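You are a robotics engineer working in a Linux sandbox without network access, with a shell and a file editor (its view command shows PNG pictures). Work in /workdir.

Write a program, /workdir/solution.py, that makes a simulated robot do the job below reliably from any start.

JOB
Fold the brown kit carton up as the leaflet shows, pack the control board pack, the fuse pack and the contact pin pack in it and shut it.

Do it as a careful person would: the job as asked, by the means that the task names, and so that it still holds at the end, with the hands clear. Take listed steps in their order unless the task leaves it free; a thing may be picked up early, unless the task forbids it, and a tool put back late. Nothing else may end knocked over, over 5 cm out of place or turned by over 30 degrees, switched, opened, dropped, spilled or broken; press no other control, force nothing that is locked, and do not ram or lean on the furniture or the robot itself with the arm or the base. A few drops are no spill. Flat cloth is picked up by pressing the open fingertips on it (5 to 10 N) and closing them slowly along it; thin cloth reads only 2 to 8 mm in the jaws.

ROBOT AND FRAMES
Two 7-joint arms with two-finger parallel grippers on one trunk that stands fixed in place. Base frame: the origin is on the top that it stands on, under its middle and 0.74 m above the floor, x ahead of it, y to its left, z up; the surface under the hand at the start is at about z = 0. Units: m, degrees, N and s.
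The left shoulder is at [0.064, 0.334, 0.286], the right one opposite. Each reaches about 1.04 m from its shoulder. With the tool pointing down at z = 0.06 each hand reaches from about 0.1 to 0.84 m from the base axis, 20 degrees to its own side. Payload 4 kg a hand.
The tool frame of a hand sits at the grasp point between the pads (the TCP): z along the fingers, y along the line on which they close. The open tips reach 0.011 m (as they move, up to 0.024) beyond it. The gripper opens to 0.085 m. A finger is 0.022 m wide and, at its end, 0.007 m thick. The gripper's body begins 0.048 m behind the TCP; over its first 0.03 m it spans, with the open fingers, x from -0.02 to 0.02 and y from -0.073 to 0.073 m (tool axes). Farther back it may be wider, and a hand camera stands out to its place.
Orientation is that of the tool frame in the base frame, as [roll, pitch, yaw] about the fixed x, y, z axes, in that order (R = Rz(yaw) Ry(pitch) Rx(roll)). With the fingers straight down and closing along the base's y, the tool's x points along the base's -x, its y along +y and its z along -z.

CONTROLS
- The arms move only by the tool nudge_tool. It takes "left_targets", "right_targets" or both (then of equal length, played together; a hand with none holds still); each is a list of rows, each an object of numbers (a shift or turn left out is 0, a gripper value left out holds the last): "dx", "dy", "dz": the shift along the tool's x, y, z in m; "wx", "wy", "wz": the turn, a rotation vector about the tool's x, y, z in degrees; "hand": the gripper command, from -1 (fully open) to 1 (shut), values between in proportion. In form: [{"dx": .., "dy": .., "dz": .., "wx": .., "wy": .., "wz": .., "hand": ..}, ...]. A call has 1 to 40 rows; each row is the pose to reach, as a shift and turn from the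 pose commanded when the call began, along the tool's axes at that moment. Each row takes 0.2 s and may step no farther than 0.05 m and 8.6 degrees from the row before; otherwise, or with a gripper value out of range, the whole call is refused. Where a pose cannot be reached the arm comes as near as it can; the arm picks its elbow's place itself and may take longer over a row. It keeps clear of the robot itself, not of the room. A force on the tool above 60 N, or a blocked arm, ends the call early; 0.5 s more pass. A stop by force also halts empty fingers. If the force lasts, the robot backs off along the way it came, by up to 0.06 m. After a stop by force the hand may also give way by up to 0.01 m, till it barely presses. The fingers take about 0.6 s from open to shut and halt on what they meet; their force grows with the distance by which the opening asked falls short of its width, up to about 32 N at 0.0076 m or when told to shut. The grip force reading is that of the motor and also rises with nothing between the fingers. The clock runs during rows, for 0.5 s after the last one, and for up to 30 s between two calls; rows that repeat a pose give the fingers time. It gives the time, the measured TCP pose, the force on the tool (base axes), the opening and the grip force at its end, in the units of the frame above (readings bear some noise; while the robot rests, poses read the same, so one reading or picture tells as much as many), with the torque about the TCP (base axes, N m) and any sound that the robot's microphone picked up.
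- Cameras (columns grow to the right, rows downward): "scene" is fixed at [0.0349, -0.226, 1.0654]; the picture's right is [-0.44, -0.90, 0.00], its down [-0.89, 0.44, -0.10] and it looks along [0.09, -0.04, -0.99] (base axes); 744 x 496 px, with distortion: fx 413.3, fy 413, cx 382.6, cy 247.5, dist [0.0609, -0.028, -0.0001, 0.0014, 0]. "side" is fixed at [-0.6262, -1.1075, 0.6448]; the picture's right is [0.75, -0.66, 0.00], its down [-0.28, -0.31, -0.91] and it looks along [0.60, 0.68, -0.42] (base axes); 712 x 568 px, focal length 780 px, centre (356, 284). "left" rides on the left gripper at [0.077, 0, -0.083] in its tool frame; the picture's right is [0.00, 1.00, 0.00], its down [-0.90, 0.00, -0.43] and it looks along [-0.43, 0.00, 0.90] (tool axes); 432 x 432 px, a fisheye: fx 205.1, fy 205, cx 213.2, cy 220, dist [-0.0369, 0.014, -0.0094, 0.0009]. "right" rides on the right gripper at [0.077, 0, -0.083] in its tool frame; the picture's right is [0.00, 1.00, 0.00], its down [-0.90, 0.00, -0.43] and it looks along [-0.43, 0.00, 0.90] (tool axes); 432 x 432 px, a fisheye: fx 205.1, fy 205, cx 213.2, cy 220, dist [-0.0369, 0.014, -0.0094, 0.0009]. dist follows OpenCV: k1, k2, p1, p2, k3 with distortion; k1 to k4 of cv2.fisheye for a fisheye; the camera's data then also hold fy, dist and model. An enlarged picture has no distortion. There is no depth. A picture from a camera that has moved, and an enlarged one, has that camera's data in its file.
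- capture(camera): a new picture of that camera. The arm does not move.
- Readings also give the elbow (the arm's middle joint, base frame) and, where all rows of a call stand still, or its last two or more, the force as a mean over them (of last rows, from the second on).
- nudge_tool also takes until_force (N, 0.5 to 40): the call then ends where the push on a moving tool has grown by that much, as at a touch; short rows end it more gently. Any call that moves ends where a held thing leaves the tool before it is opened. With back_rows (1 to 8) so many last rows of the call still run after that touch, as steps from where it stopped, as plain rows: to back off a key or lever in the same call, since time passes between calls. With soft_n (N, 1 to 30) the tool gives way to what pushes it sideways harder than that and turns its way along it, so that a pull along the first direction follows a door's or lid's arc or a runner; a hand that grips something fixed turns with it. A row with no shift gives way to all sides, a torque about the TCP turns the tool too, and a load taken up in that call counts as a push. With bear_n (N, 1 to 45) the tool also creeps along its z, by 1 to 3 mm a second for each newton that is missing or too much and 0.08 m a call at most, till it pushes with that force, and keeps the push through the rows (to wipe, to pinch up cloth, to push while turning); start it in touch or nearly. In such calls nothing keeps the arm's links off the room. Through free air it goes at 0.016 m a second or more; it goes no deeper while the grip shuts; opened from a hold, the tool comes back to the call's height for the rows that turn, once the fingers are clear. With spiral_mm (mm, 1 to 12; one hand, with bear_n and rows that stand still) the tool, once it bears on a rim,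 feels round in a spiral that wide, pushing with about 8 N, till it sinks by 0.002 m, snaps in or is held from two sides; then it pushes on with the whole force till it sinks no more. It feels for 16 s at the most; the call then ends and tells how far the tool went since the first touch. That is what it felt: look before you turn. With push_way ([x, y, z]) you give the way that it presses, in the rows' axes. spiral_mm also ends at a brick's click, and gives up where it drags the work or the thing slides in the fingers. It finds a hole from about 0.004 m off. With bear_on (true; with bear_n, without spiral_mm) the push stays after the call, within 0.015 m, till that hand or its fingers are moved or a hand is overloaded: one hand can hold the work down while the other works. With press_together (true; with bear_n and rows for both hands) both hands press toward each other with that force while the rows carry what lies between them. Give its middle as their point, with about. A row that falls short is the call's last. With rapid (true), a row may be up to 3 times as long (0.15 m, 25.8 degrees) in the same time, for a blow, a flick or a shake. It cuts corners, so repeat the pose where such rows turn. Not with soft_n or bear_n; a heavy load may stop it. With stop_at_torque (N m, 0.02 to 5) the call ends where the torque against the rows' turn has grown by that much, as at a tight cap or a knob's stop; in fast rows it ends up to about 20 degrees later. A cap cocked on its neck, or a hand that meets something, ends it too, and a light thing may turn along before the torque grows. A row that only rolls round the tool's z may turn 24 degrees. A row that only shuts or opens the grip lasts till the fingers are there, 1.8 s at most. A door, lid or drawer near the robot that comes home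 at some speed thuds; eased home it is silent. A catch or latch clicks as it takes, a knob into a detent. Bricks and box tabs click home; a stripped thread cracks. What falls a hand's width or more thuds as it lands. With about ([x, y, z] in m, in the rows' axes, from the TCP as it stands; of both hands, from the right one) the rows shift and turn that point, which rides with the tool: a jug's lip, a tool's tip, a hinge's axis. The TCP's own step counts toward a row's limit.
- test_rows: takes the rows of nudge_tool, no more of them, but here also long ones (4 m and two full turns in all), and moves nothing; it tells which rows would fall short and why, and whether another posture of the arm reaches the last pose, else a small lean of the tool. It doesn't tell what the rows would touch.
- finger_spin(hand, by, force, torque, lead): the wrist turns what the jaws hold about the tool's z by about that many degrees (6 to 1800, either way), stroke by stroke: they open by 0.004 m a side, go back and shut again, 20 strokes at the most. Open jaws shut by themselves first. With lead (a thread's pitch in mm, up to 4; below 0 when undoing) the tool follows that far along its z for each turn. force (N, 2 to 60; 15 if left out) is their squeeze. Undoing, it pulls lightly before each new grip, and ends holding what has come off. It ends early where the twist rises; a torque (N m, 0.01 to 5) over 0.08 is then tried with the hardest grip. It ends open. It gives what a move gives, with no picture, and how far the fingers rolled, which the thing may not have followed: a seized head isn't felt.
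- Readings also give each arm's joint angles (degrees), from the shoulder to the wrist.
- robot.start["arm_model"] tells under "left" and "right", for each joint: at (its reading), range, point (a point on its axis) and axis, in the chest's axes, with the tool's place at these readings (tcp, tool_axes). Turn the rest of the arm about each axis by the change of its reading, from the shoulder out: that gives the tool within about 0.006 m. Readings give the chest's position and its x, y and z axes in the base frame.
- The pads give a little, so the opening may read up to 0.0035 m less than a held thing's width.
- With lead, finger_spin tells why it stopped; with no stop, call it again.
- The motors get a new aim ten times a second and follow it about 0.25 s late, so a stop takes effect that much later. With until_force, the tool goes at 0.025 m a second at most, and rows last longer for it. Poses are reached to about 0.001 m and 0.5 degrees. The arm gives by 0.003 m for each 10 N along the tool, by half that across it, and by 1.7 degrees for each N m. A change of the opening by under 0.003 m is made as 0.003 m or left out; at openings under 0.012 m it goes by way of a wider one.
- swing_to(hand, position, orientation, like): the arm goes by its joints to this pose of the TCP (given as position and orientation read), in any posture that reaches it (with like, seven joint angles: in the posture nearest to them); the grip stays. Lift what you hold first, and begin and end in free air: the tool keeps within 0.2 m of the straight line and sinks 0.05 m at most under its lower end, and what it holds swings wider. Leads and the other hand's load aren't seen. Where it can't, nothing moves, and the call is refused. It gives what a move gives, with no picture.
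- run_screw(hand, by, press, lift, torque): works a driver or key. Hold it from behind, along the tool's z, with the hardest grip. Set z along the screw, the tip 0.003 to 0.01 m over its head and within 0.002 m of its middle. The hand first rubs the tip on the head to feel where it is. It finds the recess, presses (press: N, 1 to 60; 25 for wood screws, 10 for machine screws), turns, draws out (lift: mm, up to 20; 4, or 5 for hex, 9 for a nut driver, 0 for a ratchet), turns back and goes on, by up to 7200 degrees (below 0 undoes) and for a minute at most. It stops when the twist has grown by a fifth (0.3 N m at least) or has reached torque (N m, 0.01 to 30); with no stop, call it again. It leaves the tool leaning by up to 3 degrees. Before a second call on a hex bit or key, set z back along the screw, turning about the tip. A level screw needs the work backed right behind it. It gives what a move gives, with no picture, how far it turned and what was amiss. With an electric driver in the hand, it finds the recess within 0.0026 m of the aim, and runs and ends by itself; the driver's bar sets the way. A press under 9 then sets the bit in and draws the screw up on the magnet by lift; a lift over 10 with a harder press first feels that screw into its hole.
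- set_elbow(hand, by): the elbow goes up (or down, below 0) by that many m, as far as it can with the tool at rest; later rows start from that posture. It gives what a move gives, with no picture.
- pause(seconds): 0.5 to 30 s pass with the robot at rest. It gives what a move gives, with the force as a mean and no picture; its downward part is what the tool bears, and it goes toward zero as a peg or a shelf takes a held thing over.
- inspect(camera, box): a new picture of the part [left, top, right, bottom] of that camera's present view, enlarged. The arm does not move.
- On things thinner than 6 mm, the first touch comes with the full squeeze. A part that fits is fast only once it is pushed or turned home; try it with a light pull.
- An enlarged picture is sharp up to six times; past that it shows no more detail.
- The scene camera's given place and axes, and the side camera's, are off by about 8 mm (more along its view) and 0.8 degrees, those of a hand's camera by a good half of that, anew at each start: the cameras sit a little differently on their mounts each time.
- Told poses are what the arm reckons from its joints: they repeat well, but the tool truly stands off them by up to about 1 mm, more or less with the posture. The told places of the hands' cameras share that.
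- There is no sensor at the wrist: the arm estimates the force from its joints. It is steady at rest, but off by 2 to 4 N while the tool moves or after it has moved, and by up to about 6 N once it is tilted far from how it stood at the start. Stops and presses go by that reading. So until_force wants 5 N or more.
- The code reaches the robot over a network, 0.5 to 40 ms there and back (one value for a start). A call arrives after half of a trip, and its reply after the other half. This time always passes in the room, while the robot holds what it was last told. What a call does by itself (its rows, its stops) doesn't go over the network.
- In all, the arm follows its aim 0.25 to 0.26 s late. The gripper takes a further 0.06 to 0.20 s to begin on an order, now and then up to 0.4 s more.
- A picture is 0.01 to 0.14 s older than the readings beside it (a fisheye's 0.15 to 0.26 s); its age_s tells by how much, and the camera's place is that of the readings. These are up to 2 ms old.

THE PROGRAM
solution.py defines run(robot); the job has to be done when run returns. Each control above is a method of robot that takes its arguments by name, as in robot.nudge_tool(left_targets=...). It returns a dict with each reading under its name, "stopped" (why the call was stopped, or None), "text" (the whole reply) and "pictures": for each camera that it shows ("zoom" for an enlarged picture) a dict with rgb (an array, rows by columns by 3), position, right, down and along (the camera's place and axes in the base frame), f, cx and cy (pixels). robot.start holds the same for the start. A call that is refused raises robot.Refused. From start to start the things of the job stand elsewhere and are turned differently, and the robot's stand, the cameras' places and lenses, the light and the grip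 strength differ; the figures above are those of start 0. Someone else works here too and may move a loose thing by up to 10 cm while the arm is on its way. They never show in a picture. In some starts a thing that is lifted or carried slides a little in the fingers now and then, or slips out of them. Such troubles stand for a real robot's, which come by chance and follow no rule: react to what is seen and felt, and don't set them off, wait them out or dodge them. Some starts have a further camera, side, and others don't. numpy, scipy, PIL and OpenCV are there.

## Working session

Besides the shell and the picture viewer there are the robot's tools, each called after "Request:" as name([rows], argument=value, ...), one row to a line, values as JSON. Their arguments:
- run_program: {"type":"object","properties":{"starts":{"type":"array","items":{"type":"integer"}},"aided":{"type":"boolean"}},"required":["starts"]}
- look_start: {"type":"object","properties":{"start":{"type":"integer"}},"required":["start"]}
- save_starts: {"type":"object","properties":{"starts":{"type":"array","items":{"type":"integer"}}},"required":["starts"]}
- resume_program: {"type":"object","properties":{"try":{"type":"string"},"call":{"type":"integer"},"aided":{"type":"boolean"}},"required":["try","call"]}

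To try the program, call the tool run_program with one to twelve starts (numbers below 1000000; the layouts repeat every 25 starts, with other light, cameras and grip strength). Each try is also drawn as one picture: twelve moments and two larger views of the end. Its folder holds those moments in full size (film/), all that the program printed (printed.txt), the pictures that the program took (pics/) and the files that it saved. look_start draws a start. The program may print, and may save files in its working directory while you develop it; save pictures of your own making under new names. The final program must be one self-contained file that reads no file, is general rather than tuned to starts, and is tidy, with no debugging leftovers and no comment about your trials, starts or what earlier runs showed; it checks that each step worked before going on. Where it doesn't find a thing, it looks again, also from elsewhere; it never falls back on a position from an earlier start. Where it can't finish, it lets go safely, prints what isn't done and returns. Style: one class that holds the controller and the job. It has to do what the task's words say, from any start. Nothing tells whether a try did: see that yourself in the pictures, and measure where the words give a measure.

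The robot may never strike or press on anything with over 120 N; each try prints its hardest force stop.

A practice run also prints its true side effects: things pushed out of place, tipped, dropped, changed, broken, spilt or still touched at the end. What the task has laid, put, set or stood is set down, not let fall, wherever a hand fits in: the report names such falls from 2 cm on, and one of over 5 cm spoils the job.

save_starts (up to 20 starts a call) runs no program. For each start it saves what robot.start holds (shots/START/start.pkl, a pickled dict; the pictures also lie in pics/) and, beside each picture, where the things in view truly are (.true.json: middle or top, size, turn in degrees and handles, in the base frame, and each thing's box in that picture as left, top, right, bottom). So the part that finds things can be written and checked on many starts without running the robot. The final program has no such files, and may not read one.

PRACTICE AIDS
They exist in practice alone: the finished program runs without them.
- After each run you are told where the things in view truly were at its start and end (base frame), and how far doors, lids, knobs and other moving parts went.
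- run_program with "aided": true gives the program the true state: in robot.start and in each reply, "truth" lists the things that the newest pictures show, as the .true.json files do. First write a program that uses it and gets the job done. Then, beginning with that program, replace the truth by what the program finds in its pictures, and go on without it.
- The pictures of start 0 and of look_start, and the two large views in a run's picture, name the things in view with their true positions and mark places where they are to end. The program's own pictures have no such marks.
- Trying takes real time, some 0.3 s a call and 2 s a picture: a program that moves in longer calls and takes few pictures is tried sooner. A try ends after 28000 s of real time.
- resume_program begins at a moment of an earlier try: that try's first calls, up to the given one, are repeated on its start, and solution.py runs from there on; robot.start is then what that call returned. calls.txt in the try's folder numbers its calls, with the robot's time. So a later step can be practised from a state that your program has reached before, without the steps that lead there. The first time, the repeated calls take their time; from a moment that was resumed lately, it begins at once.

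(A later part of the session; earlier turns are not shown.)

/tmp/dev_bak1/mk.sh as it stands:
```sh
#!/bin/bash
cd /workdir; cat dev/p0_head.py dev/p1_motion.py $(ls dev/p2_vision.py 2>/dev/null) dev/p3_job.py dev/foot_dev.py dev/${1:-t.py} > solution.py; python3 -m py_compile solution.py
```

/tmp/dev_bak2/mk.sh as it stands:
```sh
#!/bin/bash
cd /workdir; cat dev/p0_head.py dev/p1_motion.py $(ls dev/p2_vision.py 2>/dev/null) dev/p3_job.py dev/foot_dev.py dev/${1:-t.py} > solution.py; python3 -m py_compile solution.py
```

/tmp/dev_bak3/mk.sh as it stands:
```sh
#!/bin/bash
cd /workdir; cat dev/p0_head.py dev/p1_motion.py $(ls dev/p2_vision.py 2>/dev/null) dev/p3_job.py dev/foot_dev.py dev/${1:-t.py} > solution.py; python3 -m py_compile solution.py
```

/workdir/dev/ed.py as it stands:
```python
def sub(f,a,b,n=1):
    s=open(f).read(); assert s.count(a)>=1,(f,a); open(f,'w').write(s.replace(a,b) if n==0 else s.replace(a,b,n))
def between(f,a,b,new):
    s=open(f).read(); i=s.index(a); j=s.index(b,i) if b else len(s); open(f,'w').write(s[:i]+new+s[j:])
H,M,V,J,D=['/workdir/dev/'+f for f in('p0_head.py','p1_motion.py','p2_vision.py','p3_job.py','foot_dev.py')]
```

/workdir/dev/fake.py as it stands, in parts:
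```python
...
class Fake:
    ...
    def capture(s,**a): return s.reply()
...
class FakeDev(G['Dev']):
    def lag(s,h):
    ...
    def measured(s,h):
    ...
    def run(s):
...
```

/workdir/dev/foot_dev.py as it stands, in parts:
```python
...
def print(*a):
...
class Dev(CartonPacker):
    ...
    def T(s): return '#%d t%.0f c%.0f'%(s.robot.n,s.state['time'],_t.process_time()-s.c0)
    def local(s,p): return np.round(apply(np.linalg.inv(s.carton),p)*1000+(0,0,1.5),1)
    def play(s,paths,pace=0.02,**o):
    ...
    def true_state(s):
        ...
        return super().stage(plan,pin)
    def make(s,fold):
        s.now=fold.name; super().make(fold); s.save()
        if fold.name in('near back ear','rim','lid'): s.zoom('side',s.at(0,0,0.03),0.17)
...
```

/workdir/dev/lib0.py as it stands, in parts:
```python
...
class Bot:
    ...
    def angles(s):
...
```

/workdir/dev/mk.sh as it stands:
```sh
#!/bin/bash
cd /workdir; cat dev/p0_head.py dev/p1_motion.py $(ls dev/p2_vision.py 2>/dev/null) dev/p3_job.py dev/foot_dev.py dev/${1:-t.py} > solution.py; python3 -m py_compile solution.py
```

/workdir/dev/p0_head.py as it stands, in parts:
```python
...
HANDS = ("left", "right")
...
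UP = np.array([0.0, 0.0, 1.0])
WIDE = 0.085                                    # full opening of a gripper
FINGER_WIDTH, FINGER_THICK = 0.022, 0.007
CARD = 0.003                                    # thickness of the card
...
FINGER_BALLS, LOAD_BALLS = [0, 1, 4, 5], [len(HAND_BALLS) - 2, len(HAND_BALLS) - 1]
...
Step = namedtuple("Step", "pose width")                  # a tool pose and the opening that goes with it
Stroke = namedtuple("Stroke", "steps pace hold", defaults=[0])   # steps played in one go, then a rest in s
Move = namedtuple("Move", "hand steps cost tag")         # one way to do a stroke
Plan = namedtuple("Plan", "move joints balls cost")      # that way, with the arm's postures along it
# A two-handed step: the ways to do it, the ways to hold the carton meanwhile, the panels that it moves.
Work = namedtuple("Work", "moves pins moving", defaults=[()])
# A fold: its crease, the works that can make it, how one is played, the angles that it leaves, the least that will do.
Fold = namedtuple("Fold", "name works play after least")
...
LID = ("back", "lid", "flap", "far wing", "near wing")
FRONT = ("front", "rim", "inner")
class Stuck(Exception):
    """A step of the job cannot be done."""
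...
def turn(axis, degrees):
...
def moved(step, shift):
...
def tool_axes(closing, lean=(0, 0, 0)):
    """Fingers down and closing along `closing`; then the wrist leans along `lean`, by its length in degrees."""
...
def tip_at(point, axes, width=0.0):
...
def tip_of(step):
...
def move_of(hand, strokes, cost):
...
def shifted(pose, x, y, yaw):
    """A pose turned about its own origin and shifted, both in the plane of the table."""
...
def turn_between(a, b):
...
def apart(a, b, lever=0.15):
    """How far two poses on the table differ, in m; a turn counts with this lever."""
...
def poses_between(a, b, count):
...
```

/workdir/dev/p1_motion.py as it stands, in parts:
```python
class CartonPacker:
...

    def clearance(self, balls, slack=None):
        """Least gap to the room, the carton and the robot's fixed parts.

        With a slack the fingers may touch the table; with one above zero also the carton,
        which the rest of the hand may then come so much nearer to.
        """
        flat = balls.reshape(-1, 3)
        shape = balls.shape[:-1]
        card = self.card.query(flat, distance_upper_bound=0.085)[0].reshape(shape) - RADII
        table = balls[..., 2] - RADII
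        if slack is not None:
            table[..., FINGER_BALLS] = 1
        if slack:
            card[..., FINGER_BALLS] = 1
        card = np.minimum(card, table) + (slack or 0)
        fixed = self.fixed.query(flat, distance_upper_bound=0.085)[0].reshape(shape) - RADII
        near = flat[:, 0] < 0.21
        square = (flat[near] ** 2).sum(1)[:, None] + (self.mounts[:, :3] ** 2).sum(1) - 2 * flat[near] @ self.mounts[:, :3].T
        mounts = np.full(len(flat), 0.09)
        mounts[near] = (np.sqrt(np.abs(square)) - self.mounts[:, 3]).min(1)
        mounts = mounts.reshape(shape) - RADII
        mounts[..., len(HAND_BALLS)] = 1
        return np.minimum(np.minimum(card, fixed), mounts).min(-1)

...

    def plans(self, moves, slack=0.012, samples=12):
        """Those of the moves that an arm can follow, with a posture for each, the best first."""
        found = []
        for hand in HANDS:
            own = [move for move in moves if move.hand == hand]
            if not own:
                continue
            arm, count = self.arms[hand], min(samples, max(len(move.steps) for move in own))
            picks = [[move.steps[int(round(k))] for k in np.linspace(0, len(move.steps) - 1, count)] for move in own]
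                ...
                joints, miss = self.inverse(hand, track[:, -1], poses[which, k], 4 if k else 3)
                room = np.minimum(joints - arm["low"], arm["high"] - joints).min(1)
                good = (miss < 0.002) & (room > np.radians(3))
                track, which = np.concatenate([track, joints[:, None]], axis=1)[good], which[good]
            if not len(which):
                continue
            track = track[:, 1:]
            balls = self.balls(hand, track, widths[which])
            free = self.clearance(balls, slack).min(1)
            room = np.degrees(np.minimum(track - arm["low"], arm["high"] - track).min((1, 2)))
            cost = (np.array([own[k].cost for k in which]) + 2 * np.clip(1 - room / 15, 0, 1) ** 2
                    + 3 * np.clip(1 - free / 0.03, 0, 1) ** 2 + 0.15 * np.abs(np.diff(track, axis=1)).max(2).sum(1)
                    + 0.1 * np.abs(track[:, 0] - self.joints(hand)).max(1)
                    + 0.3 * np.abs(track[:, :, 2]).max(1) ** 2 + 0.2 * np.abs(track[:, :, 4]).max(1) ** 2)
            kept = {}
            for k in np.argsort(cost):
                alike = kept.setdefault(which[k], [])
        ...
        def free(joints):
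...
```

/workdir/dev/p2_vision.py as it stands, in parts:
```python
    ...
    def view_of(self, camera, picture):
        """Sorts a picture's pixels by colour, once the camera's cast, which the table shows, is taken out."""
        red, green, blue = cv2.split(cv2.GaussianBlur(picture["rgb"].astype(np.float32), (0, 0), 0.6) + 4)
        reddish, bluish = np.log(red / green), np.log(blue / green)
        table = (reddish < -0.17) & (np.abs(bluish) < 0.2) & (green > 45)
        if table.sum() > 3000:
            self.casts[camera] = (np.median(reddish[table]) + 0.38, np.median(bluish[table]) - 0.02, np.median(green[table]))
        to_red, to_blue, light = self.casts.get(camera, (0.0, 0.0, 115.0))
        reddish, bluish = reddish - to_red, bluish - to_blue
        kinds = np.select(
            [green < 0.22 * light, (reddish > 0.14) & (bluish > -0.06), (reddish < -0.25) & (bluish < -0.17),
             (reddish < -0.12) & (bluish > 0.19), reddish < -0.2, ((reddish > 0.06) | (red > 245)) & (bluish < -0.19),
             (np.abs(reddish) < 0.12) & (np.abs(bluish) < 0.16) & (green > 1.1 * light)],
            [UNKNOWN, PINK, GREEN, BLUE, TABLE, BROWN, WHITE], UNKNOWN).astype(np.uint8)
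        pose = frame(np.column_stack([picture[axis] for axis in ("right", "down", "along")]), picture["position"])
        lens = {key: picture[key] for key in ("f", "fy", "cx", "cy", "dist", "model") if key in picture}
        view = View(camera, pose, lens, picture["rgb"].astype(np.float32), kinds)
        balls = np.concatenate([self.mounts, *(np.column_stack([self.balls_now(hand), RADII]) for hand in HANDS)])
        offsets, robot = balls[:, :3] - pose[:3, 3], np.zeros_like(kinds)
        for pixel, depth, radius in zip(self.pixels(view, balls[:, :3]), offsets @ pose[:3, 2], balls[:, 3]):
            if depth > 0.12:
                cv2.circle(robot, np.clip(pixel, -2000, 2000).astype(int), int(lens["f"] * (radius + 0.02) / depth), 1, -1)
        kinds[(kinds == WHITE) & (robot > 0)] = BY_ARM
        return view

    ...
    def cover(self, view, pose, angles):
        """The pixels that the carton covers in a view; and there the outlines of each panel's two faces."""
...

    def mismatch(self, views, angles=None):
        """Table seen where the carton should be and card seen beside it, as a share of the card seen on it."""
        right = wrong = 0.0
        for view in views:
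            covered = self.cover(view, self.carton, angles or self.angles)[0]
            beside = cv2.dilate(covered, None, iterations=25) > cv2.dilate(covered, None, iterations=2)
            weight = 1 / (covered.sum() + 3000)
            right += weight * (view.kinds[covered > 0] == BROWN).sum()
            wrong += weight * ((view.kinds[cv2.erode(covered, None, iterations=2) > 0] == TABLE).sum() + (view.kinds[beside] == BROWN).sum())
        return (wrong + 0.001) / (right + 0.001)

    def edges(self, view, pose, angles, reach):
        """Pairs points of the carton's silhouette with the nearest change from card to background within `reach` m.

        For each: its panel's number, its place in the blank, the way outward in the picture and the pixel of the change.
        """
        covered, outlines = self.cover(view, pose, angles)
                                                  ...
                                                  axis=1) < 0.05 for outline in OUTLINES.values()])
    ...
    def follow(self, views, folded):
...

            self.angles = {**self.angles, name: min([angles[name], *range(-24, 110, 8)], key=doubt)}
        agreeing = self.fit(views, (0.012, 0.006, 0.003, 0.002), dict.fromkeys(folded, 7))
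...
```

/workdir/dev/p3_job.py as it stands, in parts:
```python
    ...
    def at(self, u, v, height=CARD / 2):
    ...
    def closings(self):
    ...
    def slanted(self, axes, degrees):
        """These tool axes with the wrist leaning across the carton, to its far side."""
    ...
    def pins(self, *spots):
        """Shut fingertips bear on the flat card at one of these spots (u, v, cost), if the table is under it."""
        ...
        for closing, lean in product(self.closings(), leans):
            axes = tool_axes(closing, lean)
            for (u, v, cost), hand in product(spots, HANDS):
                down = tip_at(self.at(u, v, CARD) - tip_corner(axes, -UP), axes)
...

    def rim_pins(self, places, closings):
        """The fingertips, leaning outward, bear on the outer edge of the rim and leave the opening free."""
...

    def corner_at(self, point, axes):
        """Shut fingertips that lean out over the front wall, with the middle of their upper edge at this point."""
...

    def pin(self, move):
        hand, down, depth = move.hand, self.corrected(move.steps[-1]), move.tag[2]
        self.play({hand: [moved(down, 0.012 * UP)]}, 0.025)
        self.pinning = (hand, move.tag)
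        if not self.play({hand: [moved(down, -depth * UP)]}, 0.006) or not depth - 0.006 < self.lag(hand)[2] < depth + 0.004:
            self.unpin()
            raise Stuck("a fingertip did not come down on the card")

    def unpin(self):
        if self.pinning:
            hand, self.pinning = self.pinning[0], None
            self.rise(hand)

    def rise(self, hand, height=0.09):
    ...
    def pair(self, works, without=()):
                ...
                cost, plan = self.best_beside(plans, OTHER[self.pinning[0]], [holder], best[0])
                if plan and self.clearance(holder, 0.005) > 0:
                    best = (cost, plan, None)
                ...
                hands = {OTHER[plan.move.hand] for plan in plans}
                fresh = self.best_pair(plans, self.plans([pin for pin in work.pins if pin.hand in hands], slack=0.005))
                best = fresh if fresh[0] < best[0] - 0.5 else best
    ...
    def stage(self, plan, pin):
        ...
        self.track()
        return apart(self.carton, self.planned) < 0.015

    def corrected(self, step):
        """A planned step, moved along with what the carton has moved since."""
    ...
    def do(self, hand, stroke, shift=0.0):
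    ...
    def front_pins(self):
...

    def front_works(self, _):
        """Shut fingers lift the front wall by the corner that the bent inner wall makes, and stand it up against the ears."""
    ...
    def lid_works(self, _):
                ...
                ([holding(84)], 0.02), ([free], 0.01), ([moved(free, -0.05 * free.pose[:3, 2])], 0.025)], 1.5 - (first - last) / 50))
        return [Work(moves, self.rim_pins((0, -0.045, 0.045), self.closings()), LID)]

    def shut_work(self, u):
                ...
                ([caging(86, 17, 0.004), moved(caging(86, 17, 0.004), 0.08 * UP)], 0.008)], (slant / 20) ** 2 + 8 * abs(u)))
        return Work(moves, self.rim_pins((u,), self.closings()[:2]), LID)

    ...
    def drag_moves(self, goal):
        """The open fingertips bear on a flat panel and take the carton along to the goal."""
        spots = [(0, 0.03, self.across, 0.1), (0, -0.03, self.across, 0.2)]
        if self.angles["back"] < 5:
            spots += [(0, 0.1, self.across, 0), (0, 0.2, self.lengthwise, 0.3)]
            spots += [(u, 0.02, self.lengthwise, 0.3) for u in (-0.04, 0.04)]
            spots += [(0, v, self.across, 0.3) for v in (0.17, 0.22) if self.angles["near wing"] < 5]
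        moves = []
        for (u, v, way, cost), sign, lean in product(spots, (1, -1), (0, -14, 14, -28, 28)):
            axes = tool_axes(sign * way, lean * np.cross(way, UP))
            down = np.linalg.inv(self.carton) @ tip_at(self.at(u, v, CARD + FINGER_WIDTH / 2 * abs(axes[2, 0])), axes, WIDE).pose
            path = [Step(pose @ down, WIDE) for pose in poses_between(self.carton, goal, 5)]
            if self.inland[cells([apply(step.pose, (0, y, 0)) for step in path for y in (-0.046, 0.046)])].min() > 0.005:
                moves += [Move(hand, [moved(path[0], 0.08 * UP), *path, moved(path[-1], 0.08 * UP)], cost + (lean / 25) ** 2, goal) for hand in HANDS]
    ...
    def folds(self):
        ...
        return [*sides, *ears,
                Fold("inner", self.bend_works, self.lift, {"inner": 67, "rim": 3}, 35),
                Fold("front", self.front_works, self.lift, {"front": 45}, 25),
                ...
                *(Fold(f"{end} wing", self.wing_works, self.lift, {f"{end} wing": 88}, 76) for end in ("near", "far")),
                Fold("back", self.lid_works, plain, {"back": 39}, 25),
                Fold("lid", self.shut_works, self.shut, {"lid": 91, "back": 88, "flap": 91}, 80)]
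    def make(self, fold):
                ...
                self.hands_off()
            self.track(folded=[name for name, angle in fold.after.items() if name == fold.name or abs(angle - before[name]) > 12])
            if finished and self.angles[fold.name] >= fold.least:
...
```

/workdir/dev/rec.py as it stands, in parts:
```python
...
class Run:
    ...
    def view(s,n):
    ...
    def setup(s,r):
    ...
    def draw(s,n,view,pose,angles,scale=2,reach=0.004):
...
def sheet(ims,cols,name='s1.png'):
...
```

```bash
cd /workdir/dev; export OMP_NUM_THREADS=1 OPENBLAS_NUM_THREADS=1; cat > v4.py <<'E'
from rec import *
R=Run(sys.argv[1]); ims=[]
col=np.array([(0,0,0),(0,90,90),(170,120,60),(255,255,255),(120,120,120),(255,100,180),(0,220,0),(60,60,255)],np.uint8)
for n in eval(sys.argv[2]):
    r=next(r for r in R.records if any(x['n']==n for x in r['shots'])); R.setup(r)
    pose,ang=r['truth'] if len(sys.argv)<4 else r['got']; v=R.view(n); ang={**r['got'][1],**ang}
    R.d.carton,R.d.angles=pose,ang; print(n,v.camera,R.d.mismatch([v]))
    ims.append(R.draw(n,v,pose,ang,1)); k=col[v.kinds]; c=R.d.cover(v,pose,ang)[0]; k[(cv2.erode(c,None,iterations=2)>0)&(v.kinds==1)]=(255,0,0)
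    k[(cv2.dilate(c,None,iterations=25)>cv2.dilate(c,None,iterations=2))&(v.kinds==2)]=(255,255,0); ims.append(k)
sheet(ims,4)
E
python3 v4.py 065_start26 '[532,533,537,538]'
```

```text
532 left 0.057145744218493305
533 right 0.04484421626022229
537 left 0.05544674296634161
538 right 0.13913588424012827
```

View /workdir/dev/s1.png

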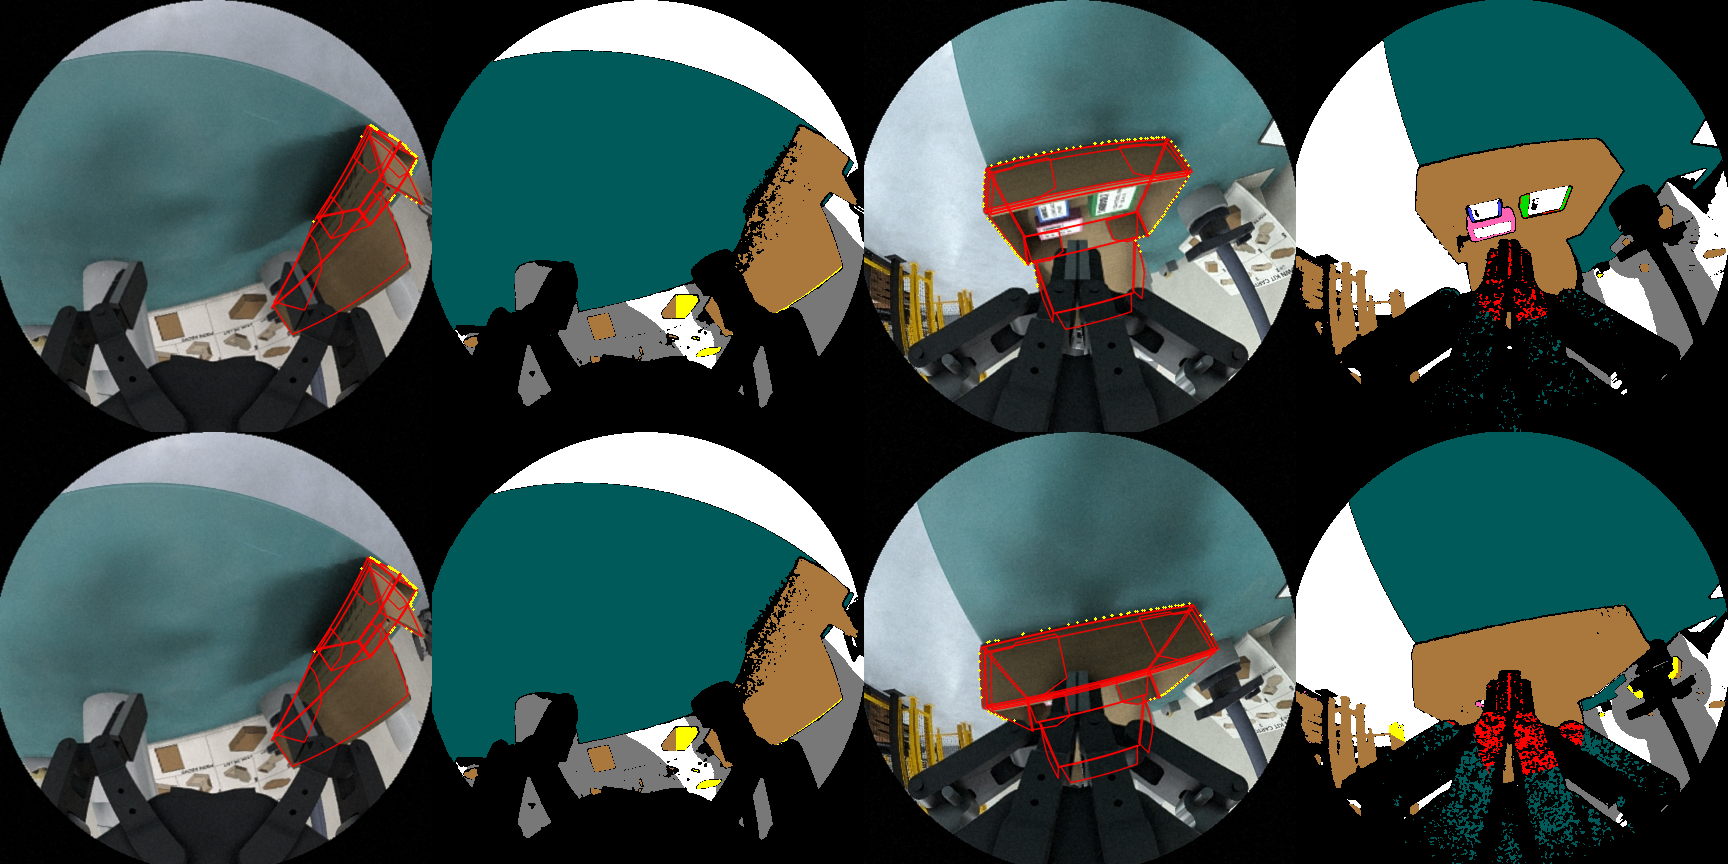

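```bash
cd /workdir/dev; export OMP_NUM_THREADS=1 OPENBLAS_NUM_THREADS=1; rm -rf /tmp/dev_bak4; cp -r /workdir/dev /tmp/dev_bak4; python3 - <<'E'
from ed import *
# vision
sub(V,"reddish < -0.2, ((reddish","reddish < np.where(green > 0.4 * light, -0.2, -0.3), ((reddish")
between(V,"    def mismatch(","    def edges(",'''    def mismatch(self, views, angles=None):
        """Table seen where the carton should be and card that sticks out beyond it, as a share of the card seen on it."""
        right = wrong = 0.0
        for view in views:
            covered = self.cover(view, self.carton, angles or self.angles)[0]
            count, patches = cv2.connectedComponents((view.kinds == BROWN).astype(np.uint8))
            on_carton = np.bincount(patches[covered > 0], minlength=count)
            on_carton[0] = 0
            beside = cv2.dilate(covered, None, iterations=25) > cv2.dilate(covered, None, iterations=2)
            table = cv2.erode(covered & (view.kinds == TABLE), None)
            weight = 1 / (covered.sum() + 3000)
            right += weight * on_carton.sum()
            wrong += weight * (table.sum() + (on_carton[patches[beside]] > 20).sum())
        return (wrong + 0.001) / (right + 0.001)

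''')
sub(V,"min([angles[name], *range(-24, 110, 8)], key=doubt)","min([angles[name], *range(-32, max(0, int(angles[name])) + 5, 6)], key=doubt)")
# clearance
between(M,"    def clearance(","        flat = balls",'''    def clearance(self, balls, slack=None, touching=True):
        """Least gap to the room, the carton and the robot's fixed parts.

        With a slack the fingers may touch the table, and unless told otherwise the carton;
        the rest of the hand may then come so much nearer to both.
        """
''')
sub(M,"        if slack:\n            card[..., FINGER_BALLS] = 1","        if slack and touching:\n            card[..., FINGER_BALLS] = 1")
sub(M,"def plans(self, moves, slack=0.012, samples=12):","def plans(self, moves, slack=0.012, touching=True, samples=12):")
sub(M,"free = self.clearance(balls, slack).min(1)","free = self.clearance(balls, slack, touching).min(1)")
sub(H,'''# A two-handed step: the ways to do it, the ways to hold the carton meanwhile, the panels that it moves.
Work = namedtuple("Work", "moves pins moving", defaults=[()])''','''# A two-handed step: the ways to do it, the ways to hold the carton meanwhile, the panels that it moves,
# and whether the carton is held by its rim.
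Work = namedtuple("Work", "moves pins moving by_rim", defaults=[(), False])''')
sub(J,"self.clearance(holder, 0.005) > 0","self.clearance(holder, 0.005, work.by_rim) > 0")
sub(J,"if pin.hand in hands], slack=0.005))","if pin.hand in hands], 0.005, work.by_rim))")
# pins
between(J,"    def rim_pins(","    def corner_at(",'''    def rim_pins(self, places):
        """The fingertips, leaning outward, bear on the outer edge of the rim and leave the opening free."""
        moves, out = [], -self.lengthwise
        for u, hand, closing, lean, slant in product(places, HANDS, self.closings()[:2], (28, 36), (0, 14, 26)):
            axes = self.slanted(tool_axes(closing, lean * out), slant)
            down = self.corner_at(self.at(u, -0.072, 0.0555 + FINGER_THICK * abs(axes[2, 1])), axes)
            moves.append(Move(hand, [moved(down, 0.05 * UP), down], (slant / 25) ** 2 - lean / 50, (u, -0.078, 0.008)))
        return moves

''')
between(J,"    def pin(self","    def unpin(",'''    def pin(self, move):
        """Feels for the card, then bears on it by aiming so much below it."""
        hand, down, depth = move.hand, self.corrected(move.steps[-1]), move.tag[2]
        self.play({hand: [moved(down, 0.016 * UP)]}, 0.025)
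        self.pinning = (hand, move.tag)
        met = self.play({hand: [moved(down, -0.006 * UP)]}, 0.005, until_force=32)
        early = self.lag(hand)[2] - 0.006
        if not (met and abs(early) < 0.0045 and self.play({hand: [moved(down, (early - depth) * UP)]}, 0.005)
                and self.lag(hand)[2] > depth / 2):
            self.unpin()
            raise Stuck("a fingertip did not come down on the card")

''')
sub(J,"        return apart(self.carton, self.planned) < 0.015\n\n    def corrected","        return bool(self.pinning) and apart(self.carton, self.planned) < 0.015\n\n    def corrected")
sub(J,"return [Work(moves, self.rim_pins((0, -0.045, 0.045), self.closings()), LID)]",
 "return [Work(moves, self.pins(*((u, v, 0) for u in (-0.05, 0, 0.05) for v in (-0.04, -0.015))), LID),\n                Work(moves, self.rim_pins((0, -0.045, 0.045)), LID, True)]")
sub(J,"return Work(moves, self.rim_pins((u,), self.closings()[:2]), LID)","return Work(moves, self.rim_pins((u,)), LID, True)")
# ears
sub(J,"            axes = tool_axes(closing, lean)\n            knuckle","            if abs(closing @ inward) > 0.7 and lean @ inward < 10:      # the fingers' backs would push the side wall over\n                continue\n            axes = tool_axes(closing, lean)\n            knuckle")
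# pinch
sub(J,"    def front_works(",'''    def pinch_works(self, _):
        """One open finger stands the inner wall up. Then the hand grips it, presses its crease on the table and bends it on."""
        moves, out, crease = [], -self.lengthwise, self.crease("inner")[0] * (1, 1, 0) + CARD / 2 * UP
        crease += out * ((self.at(0, -0.131) - crease) @ out)
        for hand, sign, slant in product(HANDS, (1, -1), (0, -12, 12)):
            axes = tool_axes(sign * out, slant * self.across)

            def behind(degrees):
                return tip_at(crease + turn(np.cross(out, UP), degrees) @ (0.046 * out) - 0.028 * out - 0.011 * UP, axes, 0.06)

            def gripping(degrees, reach, width=0.0):
                fold = turn(np.cross(out, UP), degrees - 90)
                return tip_at(crease + fold @ (reach * UP), fold @ axes, width)

            start = moved(behind(24), 0.008 * out)
            moves.append(move_of(hand, [
                ([moved(start, 0.07 * UP), start], 0.025), ([behind(a) for a in np.linspace(24, 84, 9)], 0.008),
                ([gripping(90, 0.021, 0.012)], 0.007), ([gripping(90, 0.021)], 0.01), ([gripping(90, 0.013), gripping(108, 0.013)], 0.003, 4),
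                ([gripping(92, 0.018), gripping(78, 0.019)], 0.005), ([gripping(78, 0.019, 0.04)], 0.01),
                ([gripping(78, 0.085, 0.04)], 0.02)], (slant / 12) ** 2))
        return [Work(moves, self.front_pins(), FRONT)]

    def front_works(''')
sub(J,'''        moves, out, crease = [], -self.lengthwise, self.crease("inner")[0] * (1, 1, 0) + CARD / 2 * UP
        crease += out * ((self.at(0, -0.131) - crease) @ out)
''','''        moves, out, crease = [], -self.lengthwise, self.at(0, -0.131)
''')
sub(J,'''Fold("inner", self.bend_works, self.lift, {"inner": 67, "rim": 3}, 35),''','''Fold("inner", self.bend_works, self.lift, {"inner": 42, "rim": 6}, 24),
                Fold("inner", self.pinch_works, plain, {"inner": 63, "rim": 4}, 45),''')
sub(J,'''plain, {"back": 39}, 25)''','''plain, {"back": 37, "lid": -4}, 25)''')
sub(J,"if name == fold.name or abs(angle - before[name]) > 12]","if name in (fold.name, \"lid\") or abs(angle - before[name]) > 12]")
# drag
sub(J,"            path = [Step(pose @ down, WIDE) for pose in poses_between(self.carton, goal, 5)]\n","            path = [Step(pose @ down, WIDE) for pose in poses]\n")
sub(J,'''        """The open fingertips bear on a flat panel and take the carton along to the goal."""
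''','''        """The open fingertips bear on a flat panel and take the carton along to the goal.

        They can turn it only while it slides, so on a short way they rub it to and fro.
        """
        rubs = int((0.012 * abs(turn_between(self.carton, goal)) - np.linalg.norm((goal - self.carton)[:2, 3])) / 0.036 + 0.8)
        poses = poses_between(self.carton, goal, max(5, 2 * rubs + 1))
        if rubs > 0:
            poses = [shifted(pose, *(0.018 * np.sin(k * np.pi / 2) * pose[:2, 1]), 0) for k, pose in enumerate(poses)]
''')
E
cat fake.py | head -80; python3 v4.py 065_start26 '[532,533,537,538]'
```

```text
# offline stand-in: kinematics only, for checking the planner
import sys,os; sys.path.insert(0,'/workdir/dev'); os.chdir('/tmp')
from common import *
src=open('/workdir/solution.py').read(); G={}; exec(compile(src,'solution.py','exec'),G); globals().update({k:v for k,v in G.items() if k not in('print','project','run')})
import builtins; G['print']=builtins.print
class Fake:
    class Refused(Exception): pass
    def __init__(s,i):
        s.start=start(i); s.T=truth(i); s.start['truth']=s.tr(); s.k=CartonPacker(s); s.q={h:s.k.joints(h) for h in HANDS}; s.cmd={h:s.k.aim[h].pose for h in HANDS}; s.w={h:.085 for h in HANDS}; s.t=0
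    def tr(s): return [dict(t) for t in s.T.values()]
    def reply(s,text=''):
        r=dict(stopped=None,text=text,time=s.t,truth=s.tr(),pictures=s.start['pictures'])
        for h in HANDS:
            T=s.cmd[h].copy(); low=tip_of(Step(T,s.w[h]))[2]+tip_corner(T[:3,:3],-UP)[2]
            if low<-0.004: T[2,3]+=0.003-low
            r.update({h+'_position':T[:3,3].tolist(),h+'_orientation':Rotation.from_matrix(T[:3,:3]).as_euler('xyz',degrees=True).tolist(),h+'_force':[0,0,0],h+'_grip_width':s.w[h],h+'_joint angles':np.degrees(s.q[h]).round(1).tolist()})
        return r
    def nudge_tool(s,**a):
        text=''
        for h in HANDS:
            C=s.cmd[h]
            for r in a.get(h+'_targets',[]):
                T=C@frame(Rotation.from_rotvec([r['wx'],r['wy'],r['wz']],degrees=True).as_matrix(),[r['dx'],r['dy'],r['dz']])
                q,m=s.k.inverse(h,s.q[h][None],T[None],4); s.q[h]=q[0]; s.cmd[h]=T; s.w[h]=(1-r['hand'])/2*WIDE
                if m[0]>0.003: text='out of reach'; break
        s.t+=0.5+0.2*max(len(a.get(h+'_targets',[])) for h in HANDS)
        return s.reply(text)
    def swing_to(s,hand,position,orientation,like):
        s.t+=0.7+np.abs(np.radians(like)-s.q[hand]).max(); s.q[hand]=np.radians(like); s.cmd[hand]=s.k.forward(hand,s.q[hand])[0]; return s.reply()
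    def capture(s,**a): return s.reply()
    inspect=pause=capture
class FakeDev(G['Dev']):
    def lag(s,h):
        f=sys._getframe(1); n=f.f_code.co_name; L=f.f_locals
        return L['depth']*UP*.9 if n=='pin' else L['wanted']*L['out'] if n=='lift' else .003*UP if n=='drag' else np.zeros(3)
    def measured(s,h):
        m=super().measured(h); f=sys._getframe(1)
        return Step(m.pose,m.width+.008) if f.f_code.co_name in('pick','holds') else m
    def note(s,r): s.state=r; s.sounds.append('click'); return r
    def zoom(s,*a): pass
    def save(s): pass
    def look(s,*c): return []
    def track(s,*a,**k): s.update_obstacles()
    def find_pack(s,n,v): return True
    def survey(s):
        T=s.robot.r.T; s.seen=T; s.carton,_=s.true_state(); s.clear_view()
        def put(t): return on_table(*t['centre'][:2],t['yaw'])
        i=s.robot.r.i
        for j in range(i%25,200,25):
            if os.path.exists('/workdir/shots/%d'%j): T={**truth(j),**T}
        s.packs={n:put(T[n]) for n in PACKS if n in T}
        V=[s.view_of('scene',s.robot.start['pictures']['scene'])]; s.find_leaflet(V); s.map_table(V)
        cl=[np.zeros((0,3))]; away=np.ones(MAP.shape[:2],bool)
        for n,t in T.items():
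            if 'size' not in t or 'carton' in n or n=='inside' or n in PACKS: continue
            x,y,z=t['size']; P=apply(put(t),fill(rectangle(x,y,0.02),0.005)); away[cells(P)]=False
            if n=='leaflet': x/=2;y/=2; s.leaflet=apply(put(t),fill(np.array([(-x,-y,0),(x,-y,0),(x,-y+.135,z),(-x,-y+.135,z)]),0.015))
            else: cl.append(P[::4])
        for x,y in((0,0),(.064,.334),(.064,-.334)): away[np.linalg.norm(MAP[...,:2]-(x,y),axis=-1)<.06]=False
        s.clutter=np.concatenate(cl); s.open=distance_in(away); s.update_obstacles()
        print('start',s.carton[:2,3].round(2),'%.0f'%np.degrees(s.carton[1,0]),'side',np.sign(s.lengthwise[1]),{n.split()[-2]:p[:2,3].round(2).tolist() for n,p in s.packs.items()})
    def stage(s,plan,pin):
        s.costs=getattr(s,'costs','')+' %s:%.1f'%(''.join(w[0] for w in s.now.split()),plan.cost+(pin.cost if pin else 0))
        if os.environ.get('V'): return super().stage(plan,pin)
        return CartonPacker.stage(s,plan,pin)
    def run(s):
        super().run(); print(getattr(s,'costs',''))
G['Dev']=FakeDev
if __name__=='__main__':
    for i in eval(sys.argv[1]):
        print('-----',i); f=Fake(i); f.i=i; G['run'](f); sys.stdout.flush()
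532 left 0.057145744218493305
533 right 0.04484421626022229
537 left 0.05544674296634161
538 right 0.13913588424012827
```

```bash
cd /workdir/dev; export OMP_NUM_THREADS=1 OPENBLAS_NUM_THREADS=1; python3 - <<'E'
from ed import *
sub('fake.py',"L['depth']*UP*.9 if n=='pin'","(L['depth']*UP*.9 if 'early' in L else .006*UP) if n=='pin'")
sub(D,"    def make(s,fold):\n        s.now=fold.name;",'''    def do(s,hand,stroke,shift=0.0):
        w=s.watch and s.watch(s,stroke)
        if not w: return super().do(hand,stroke,shift)
        n,names=w; parts=[stroke.steps[k:k+n] for k in range(0,len(stroke.steps),n)]
        for k,p in enumerate(parts):
            super().do(hand,Stroke(p,stroke.pace,stroke.hold if k==len(parts)-1 else 0),shift)
            s.robot.capture(camera=hand); s.seen=dict(s.robot.fresh); ang=s.true_state()[1]
            print('   w',hand[0],s.local(tip_of(s.measured(hand))),'lag',np.round(s.carton[:3,:3].T@s.lag(hand)*1000,1),'F',np.round(s.carton[:3,:3].T@s.state[hand+'_force'],0),'%.0f'%(1000*s.state[hand+'_grip_width']),[round(ang.get(x,999)) for x in names])
    def make(s,fold):
        s.now=fold.name; s.works=fold.works.__name__;''')
E
cat > t.py <<'E'
def trial(d):
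    def watch(s,st):
        if s.now=='near side' and s.carton[0,3]<0.175 and len(st.steps)>20 and not getattr(s,'w1',0):
            s.w1=1; return 1,['near side','near front ear','near back ear']
        if s.works=='pinch_works': return 5,['front','rim','inner']
    d.watch=watch
    d.run()
E
./mk.sh; python3 v4.py 065_start26 '[532,533,537,538]'; cp t.py /tmp/t_keep.py; echo 'def trial(d): d.run()' > t0.py; ./mk.sh t0.py; (python3 fake.py '[1,4,7,13,9]' > /tmp/f1.txt &  python3 fake.py '[5,15,3,0,18]' > /tmp/f2.txt; wait); cat /tmp/f1.txt /tmp/f2.txt | grep -v -E "aside|packed|END" | cut -c1-250
```

```text
532 left 0.01060726036344756
533 right 0.0017070172883138406
537 left 0.008405682108835136
538 right 0.001703899519390457
----- 1
start [0.16 0.15] 4 side 1.0 {'board': [0.09, 0.58], 'fuse': [0.27, 0.56], 'pin': [0.15, -0.26]}
#2 t2 c2 station far side [ 0.24  -0.075] 0 
 fs:1.4 ns:2.9 ffe:1.0 fbe:0.6 nfe:1.4 nbe:2.4 i:2.2 i:0.4 f:0.4 r:0.4 f:1.9 nw:1.0 fw:2.4 b:2.7 l:2.9
----- 4
start [0.2  0.12] 12 side -1.0 {'board': [0.17, -0.29], 'fuse': [0.02, -0.16], 'pin': [0.19, 0.46]}
#2 t3 c6 station far side [ 0.195 -0.005] 0 
#57 t84 c18 station near side [0.195 0.075] 0 
#115 t179 c28 station near back ear [0.24  0.075] 0 
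 fs:2.8 ns:3.0 ffe:1.2 fbe:2.0 nfe:1.7 nbe:2.6 i:2.2 i:0.4 f:0.4 r:0.4 f:1.0 nw:1.0 fw:2.5 b:2.3 l:2.9
----- 7
start [ 0.19 -0.02] -35 side 1.0 {'board': [0.25, 0.3], 'fuse': [0.08, 0.2], 'pin': [0.25, -0.28]}
#2 t3 c4 station far side [ 0.24  -0.075] 0 
 fs:1.0 ns:2.8 ffe:1.1 fbe:0.6 nfe:1.7 nbe:2.1 i:2.2 i:0.4 f:0.4 r:0.4 f:1.9 nw:1.0 fw:2.4 b:2.3 l:3.1
----- 13
start [ 0.08 -0.16] -9 side -1.0 {'board': [0.24, -0.56], 'fuse': [0.13, -0.72], 'pin': [0.17, 0.13]}
#2 t3 c2 station far side [0.225 0.075] 0 
#177 t294 c22 station far wing [0.24  0.155] 0 
 fs:1.2 ns:2.8 ffe:1.2 fbe:0.6 nfe:1.5 nbe:4.3 i:2.0 i:0.4 f:0.4 r:0.4 f:1.2 nw:1.0 fw:2.9 b:1.9 l:2.7
----- 9
start [ 0.25 -0.14] 1 side 1.0 {'board': [0.27, 0.28], 'fuse': [0.08, 0.14], 'pin': [0.25, -0.38]}
#2 t4 c3 station far side [ 0.247 -0.14 ] 1 here
 fs:1.3 ns:2.5 ffe:1.5 fbe:1.4 nfe:3.9 nbe:2.0 i:2.0 i:0.4 f:0.4 r:0.4 f:1.2 nw:1.2 fw:2.3 b:1.4 l:2.6
----- 5
start [ 0.22 -0.13] -3 side 1.0 {'board': [0.2, 0.26], 'fuse': [0.32, 0.27], 'pin': [0.28, -0.44]}
#2 t3 c3 station far side [ 0.24  -0.075] 0 
 fs:1.2 ns:3.2 ffe:1.1 fbe:1.0 nfe:1.8 nbe:2.6 i:2.2 i:0.4 f:0.4 r:0.4 f:1.8 nw:1.0 fw:2.4 b:2.7 l:2.9
----- 15
start [0.13 0.15] -4 side 1.0 {'board': [-0.01, 0.61], 'fuse': [0.2, 0.65], 'pin': [0.02, -0.12]}
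#2 t3 c2 station far side [ 0.225 -0.075] 0 
#39 t69 c11 station near side [ 0.195 -0.075] 0 
#95 t161 c18 station near back ear [0.225 0.005] 0 
#177 t293 c26 station near wing [ 0.195 -0.075] 0 
 fs:1.3 ns:2.8 ffe:1.0 fbe:0.7 nfe:2.2 nbe:2.3 i:1.8 i:2.2 f:0.7 r:0.4 f:2.0 nw:1.0 fw:2.8 b:2.3 l:4.2
----- 3
start [0.08 0.16] -11 side 1.0 {'board': [0.25, 0.54], 'fuse': [0.12, 0.58], 'pin': [0.22, -0.21]}
#2 t3 c2 station far side [ 0.24  -0.075] 0 
 fs:1.4 ns:2.9 ffe:1.0 fbe:1.0 nfe:1.3 nbe:2.4 i:2.2 i:0.4 f:0.4 r:0.4 f:2.0 nw:1.0 fw:2.4 b:2.7 l:2.9
----- 0
start [ 0.04 -0.16] -18 side -1.0 {'board': [0.08, -0.58], 'fuse': [0.21, -0.62], 'pin': [0.18, 0.04]}
#2 t3 c2 station far side [0.15  0.075] 0 
#90 t156 c14 station near back ear [0.18  0.195] 0 
#113 t195 c17 station inner [0.195 0.075] 0 
#203 t343 c26 station far wing [0.195 0.155] 0 
 fs:2.5 ns:3.0 ffe:2.1 fbe:0.8 nfe:3.4 nbe:4.7 i:2.1 i:0.4 f:0.7 r:0.5 f:1.2 nw:1.0 fw:3.4 b:3.3 l:4.2
----- 18
start [0.09 0.14] 5 side 1.0 {'board': [0.05, 0.55], 'fuse': [0.19, 0.54], 'pin': [0.08, -0.17]}
#2 t2 c2 station far side [ 0.24  -0.075] 0 
#51 t87 c14 station near side [ 0.21  -0.075] 0 
#111 t183 c19 station near back ear [ 0.24  -0.075] 0 
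#195 t316 c25 station near wing [ 0.21  -0.075] 0 
 fs:1.4 ns:2.9 ffe:1.1 fbe:0.7 nfe:1.6 nbe:2.6 i:2.2 i:0.4 f:0.4 r:0.4 f:1.0 nw:1.0 fw:2.5 b:2.3 l:4.0
```

```bash
cd /workdir/dev; ./mk.sh
```

```text
(no output)
```

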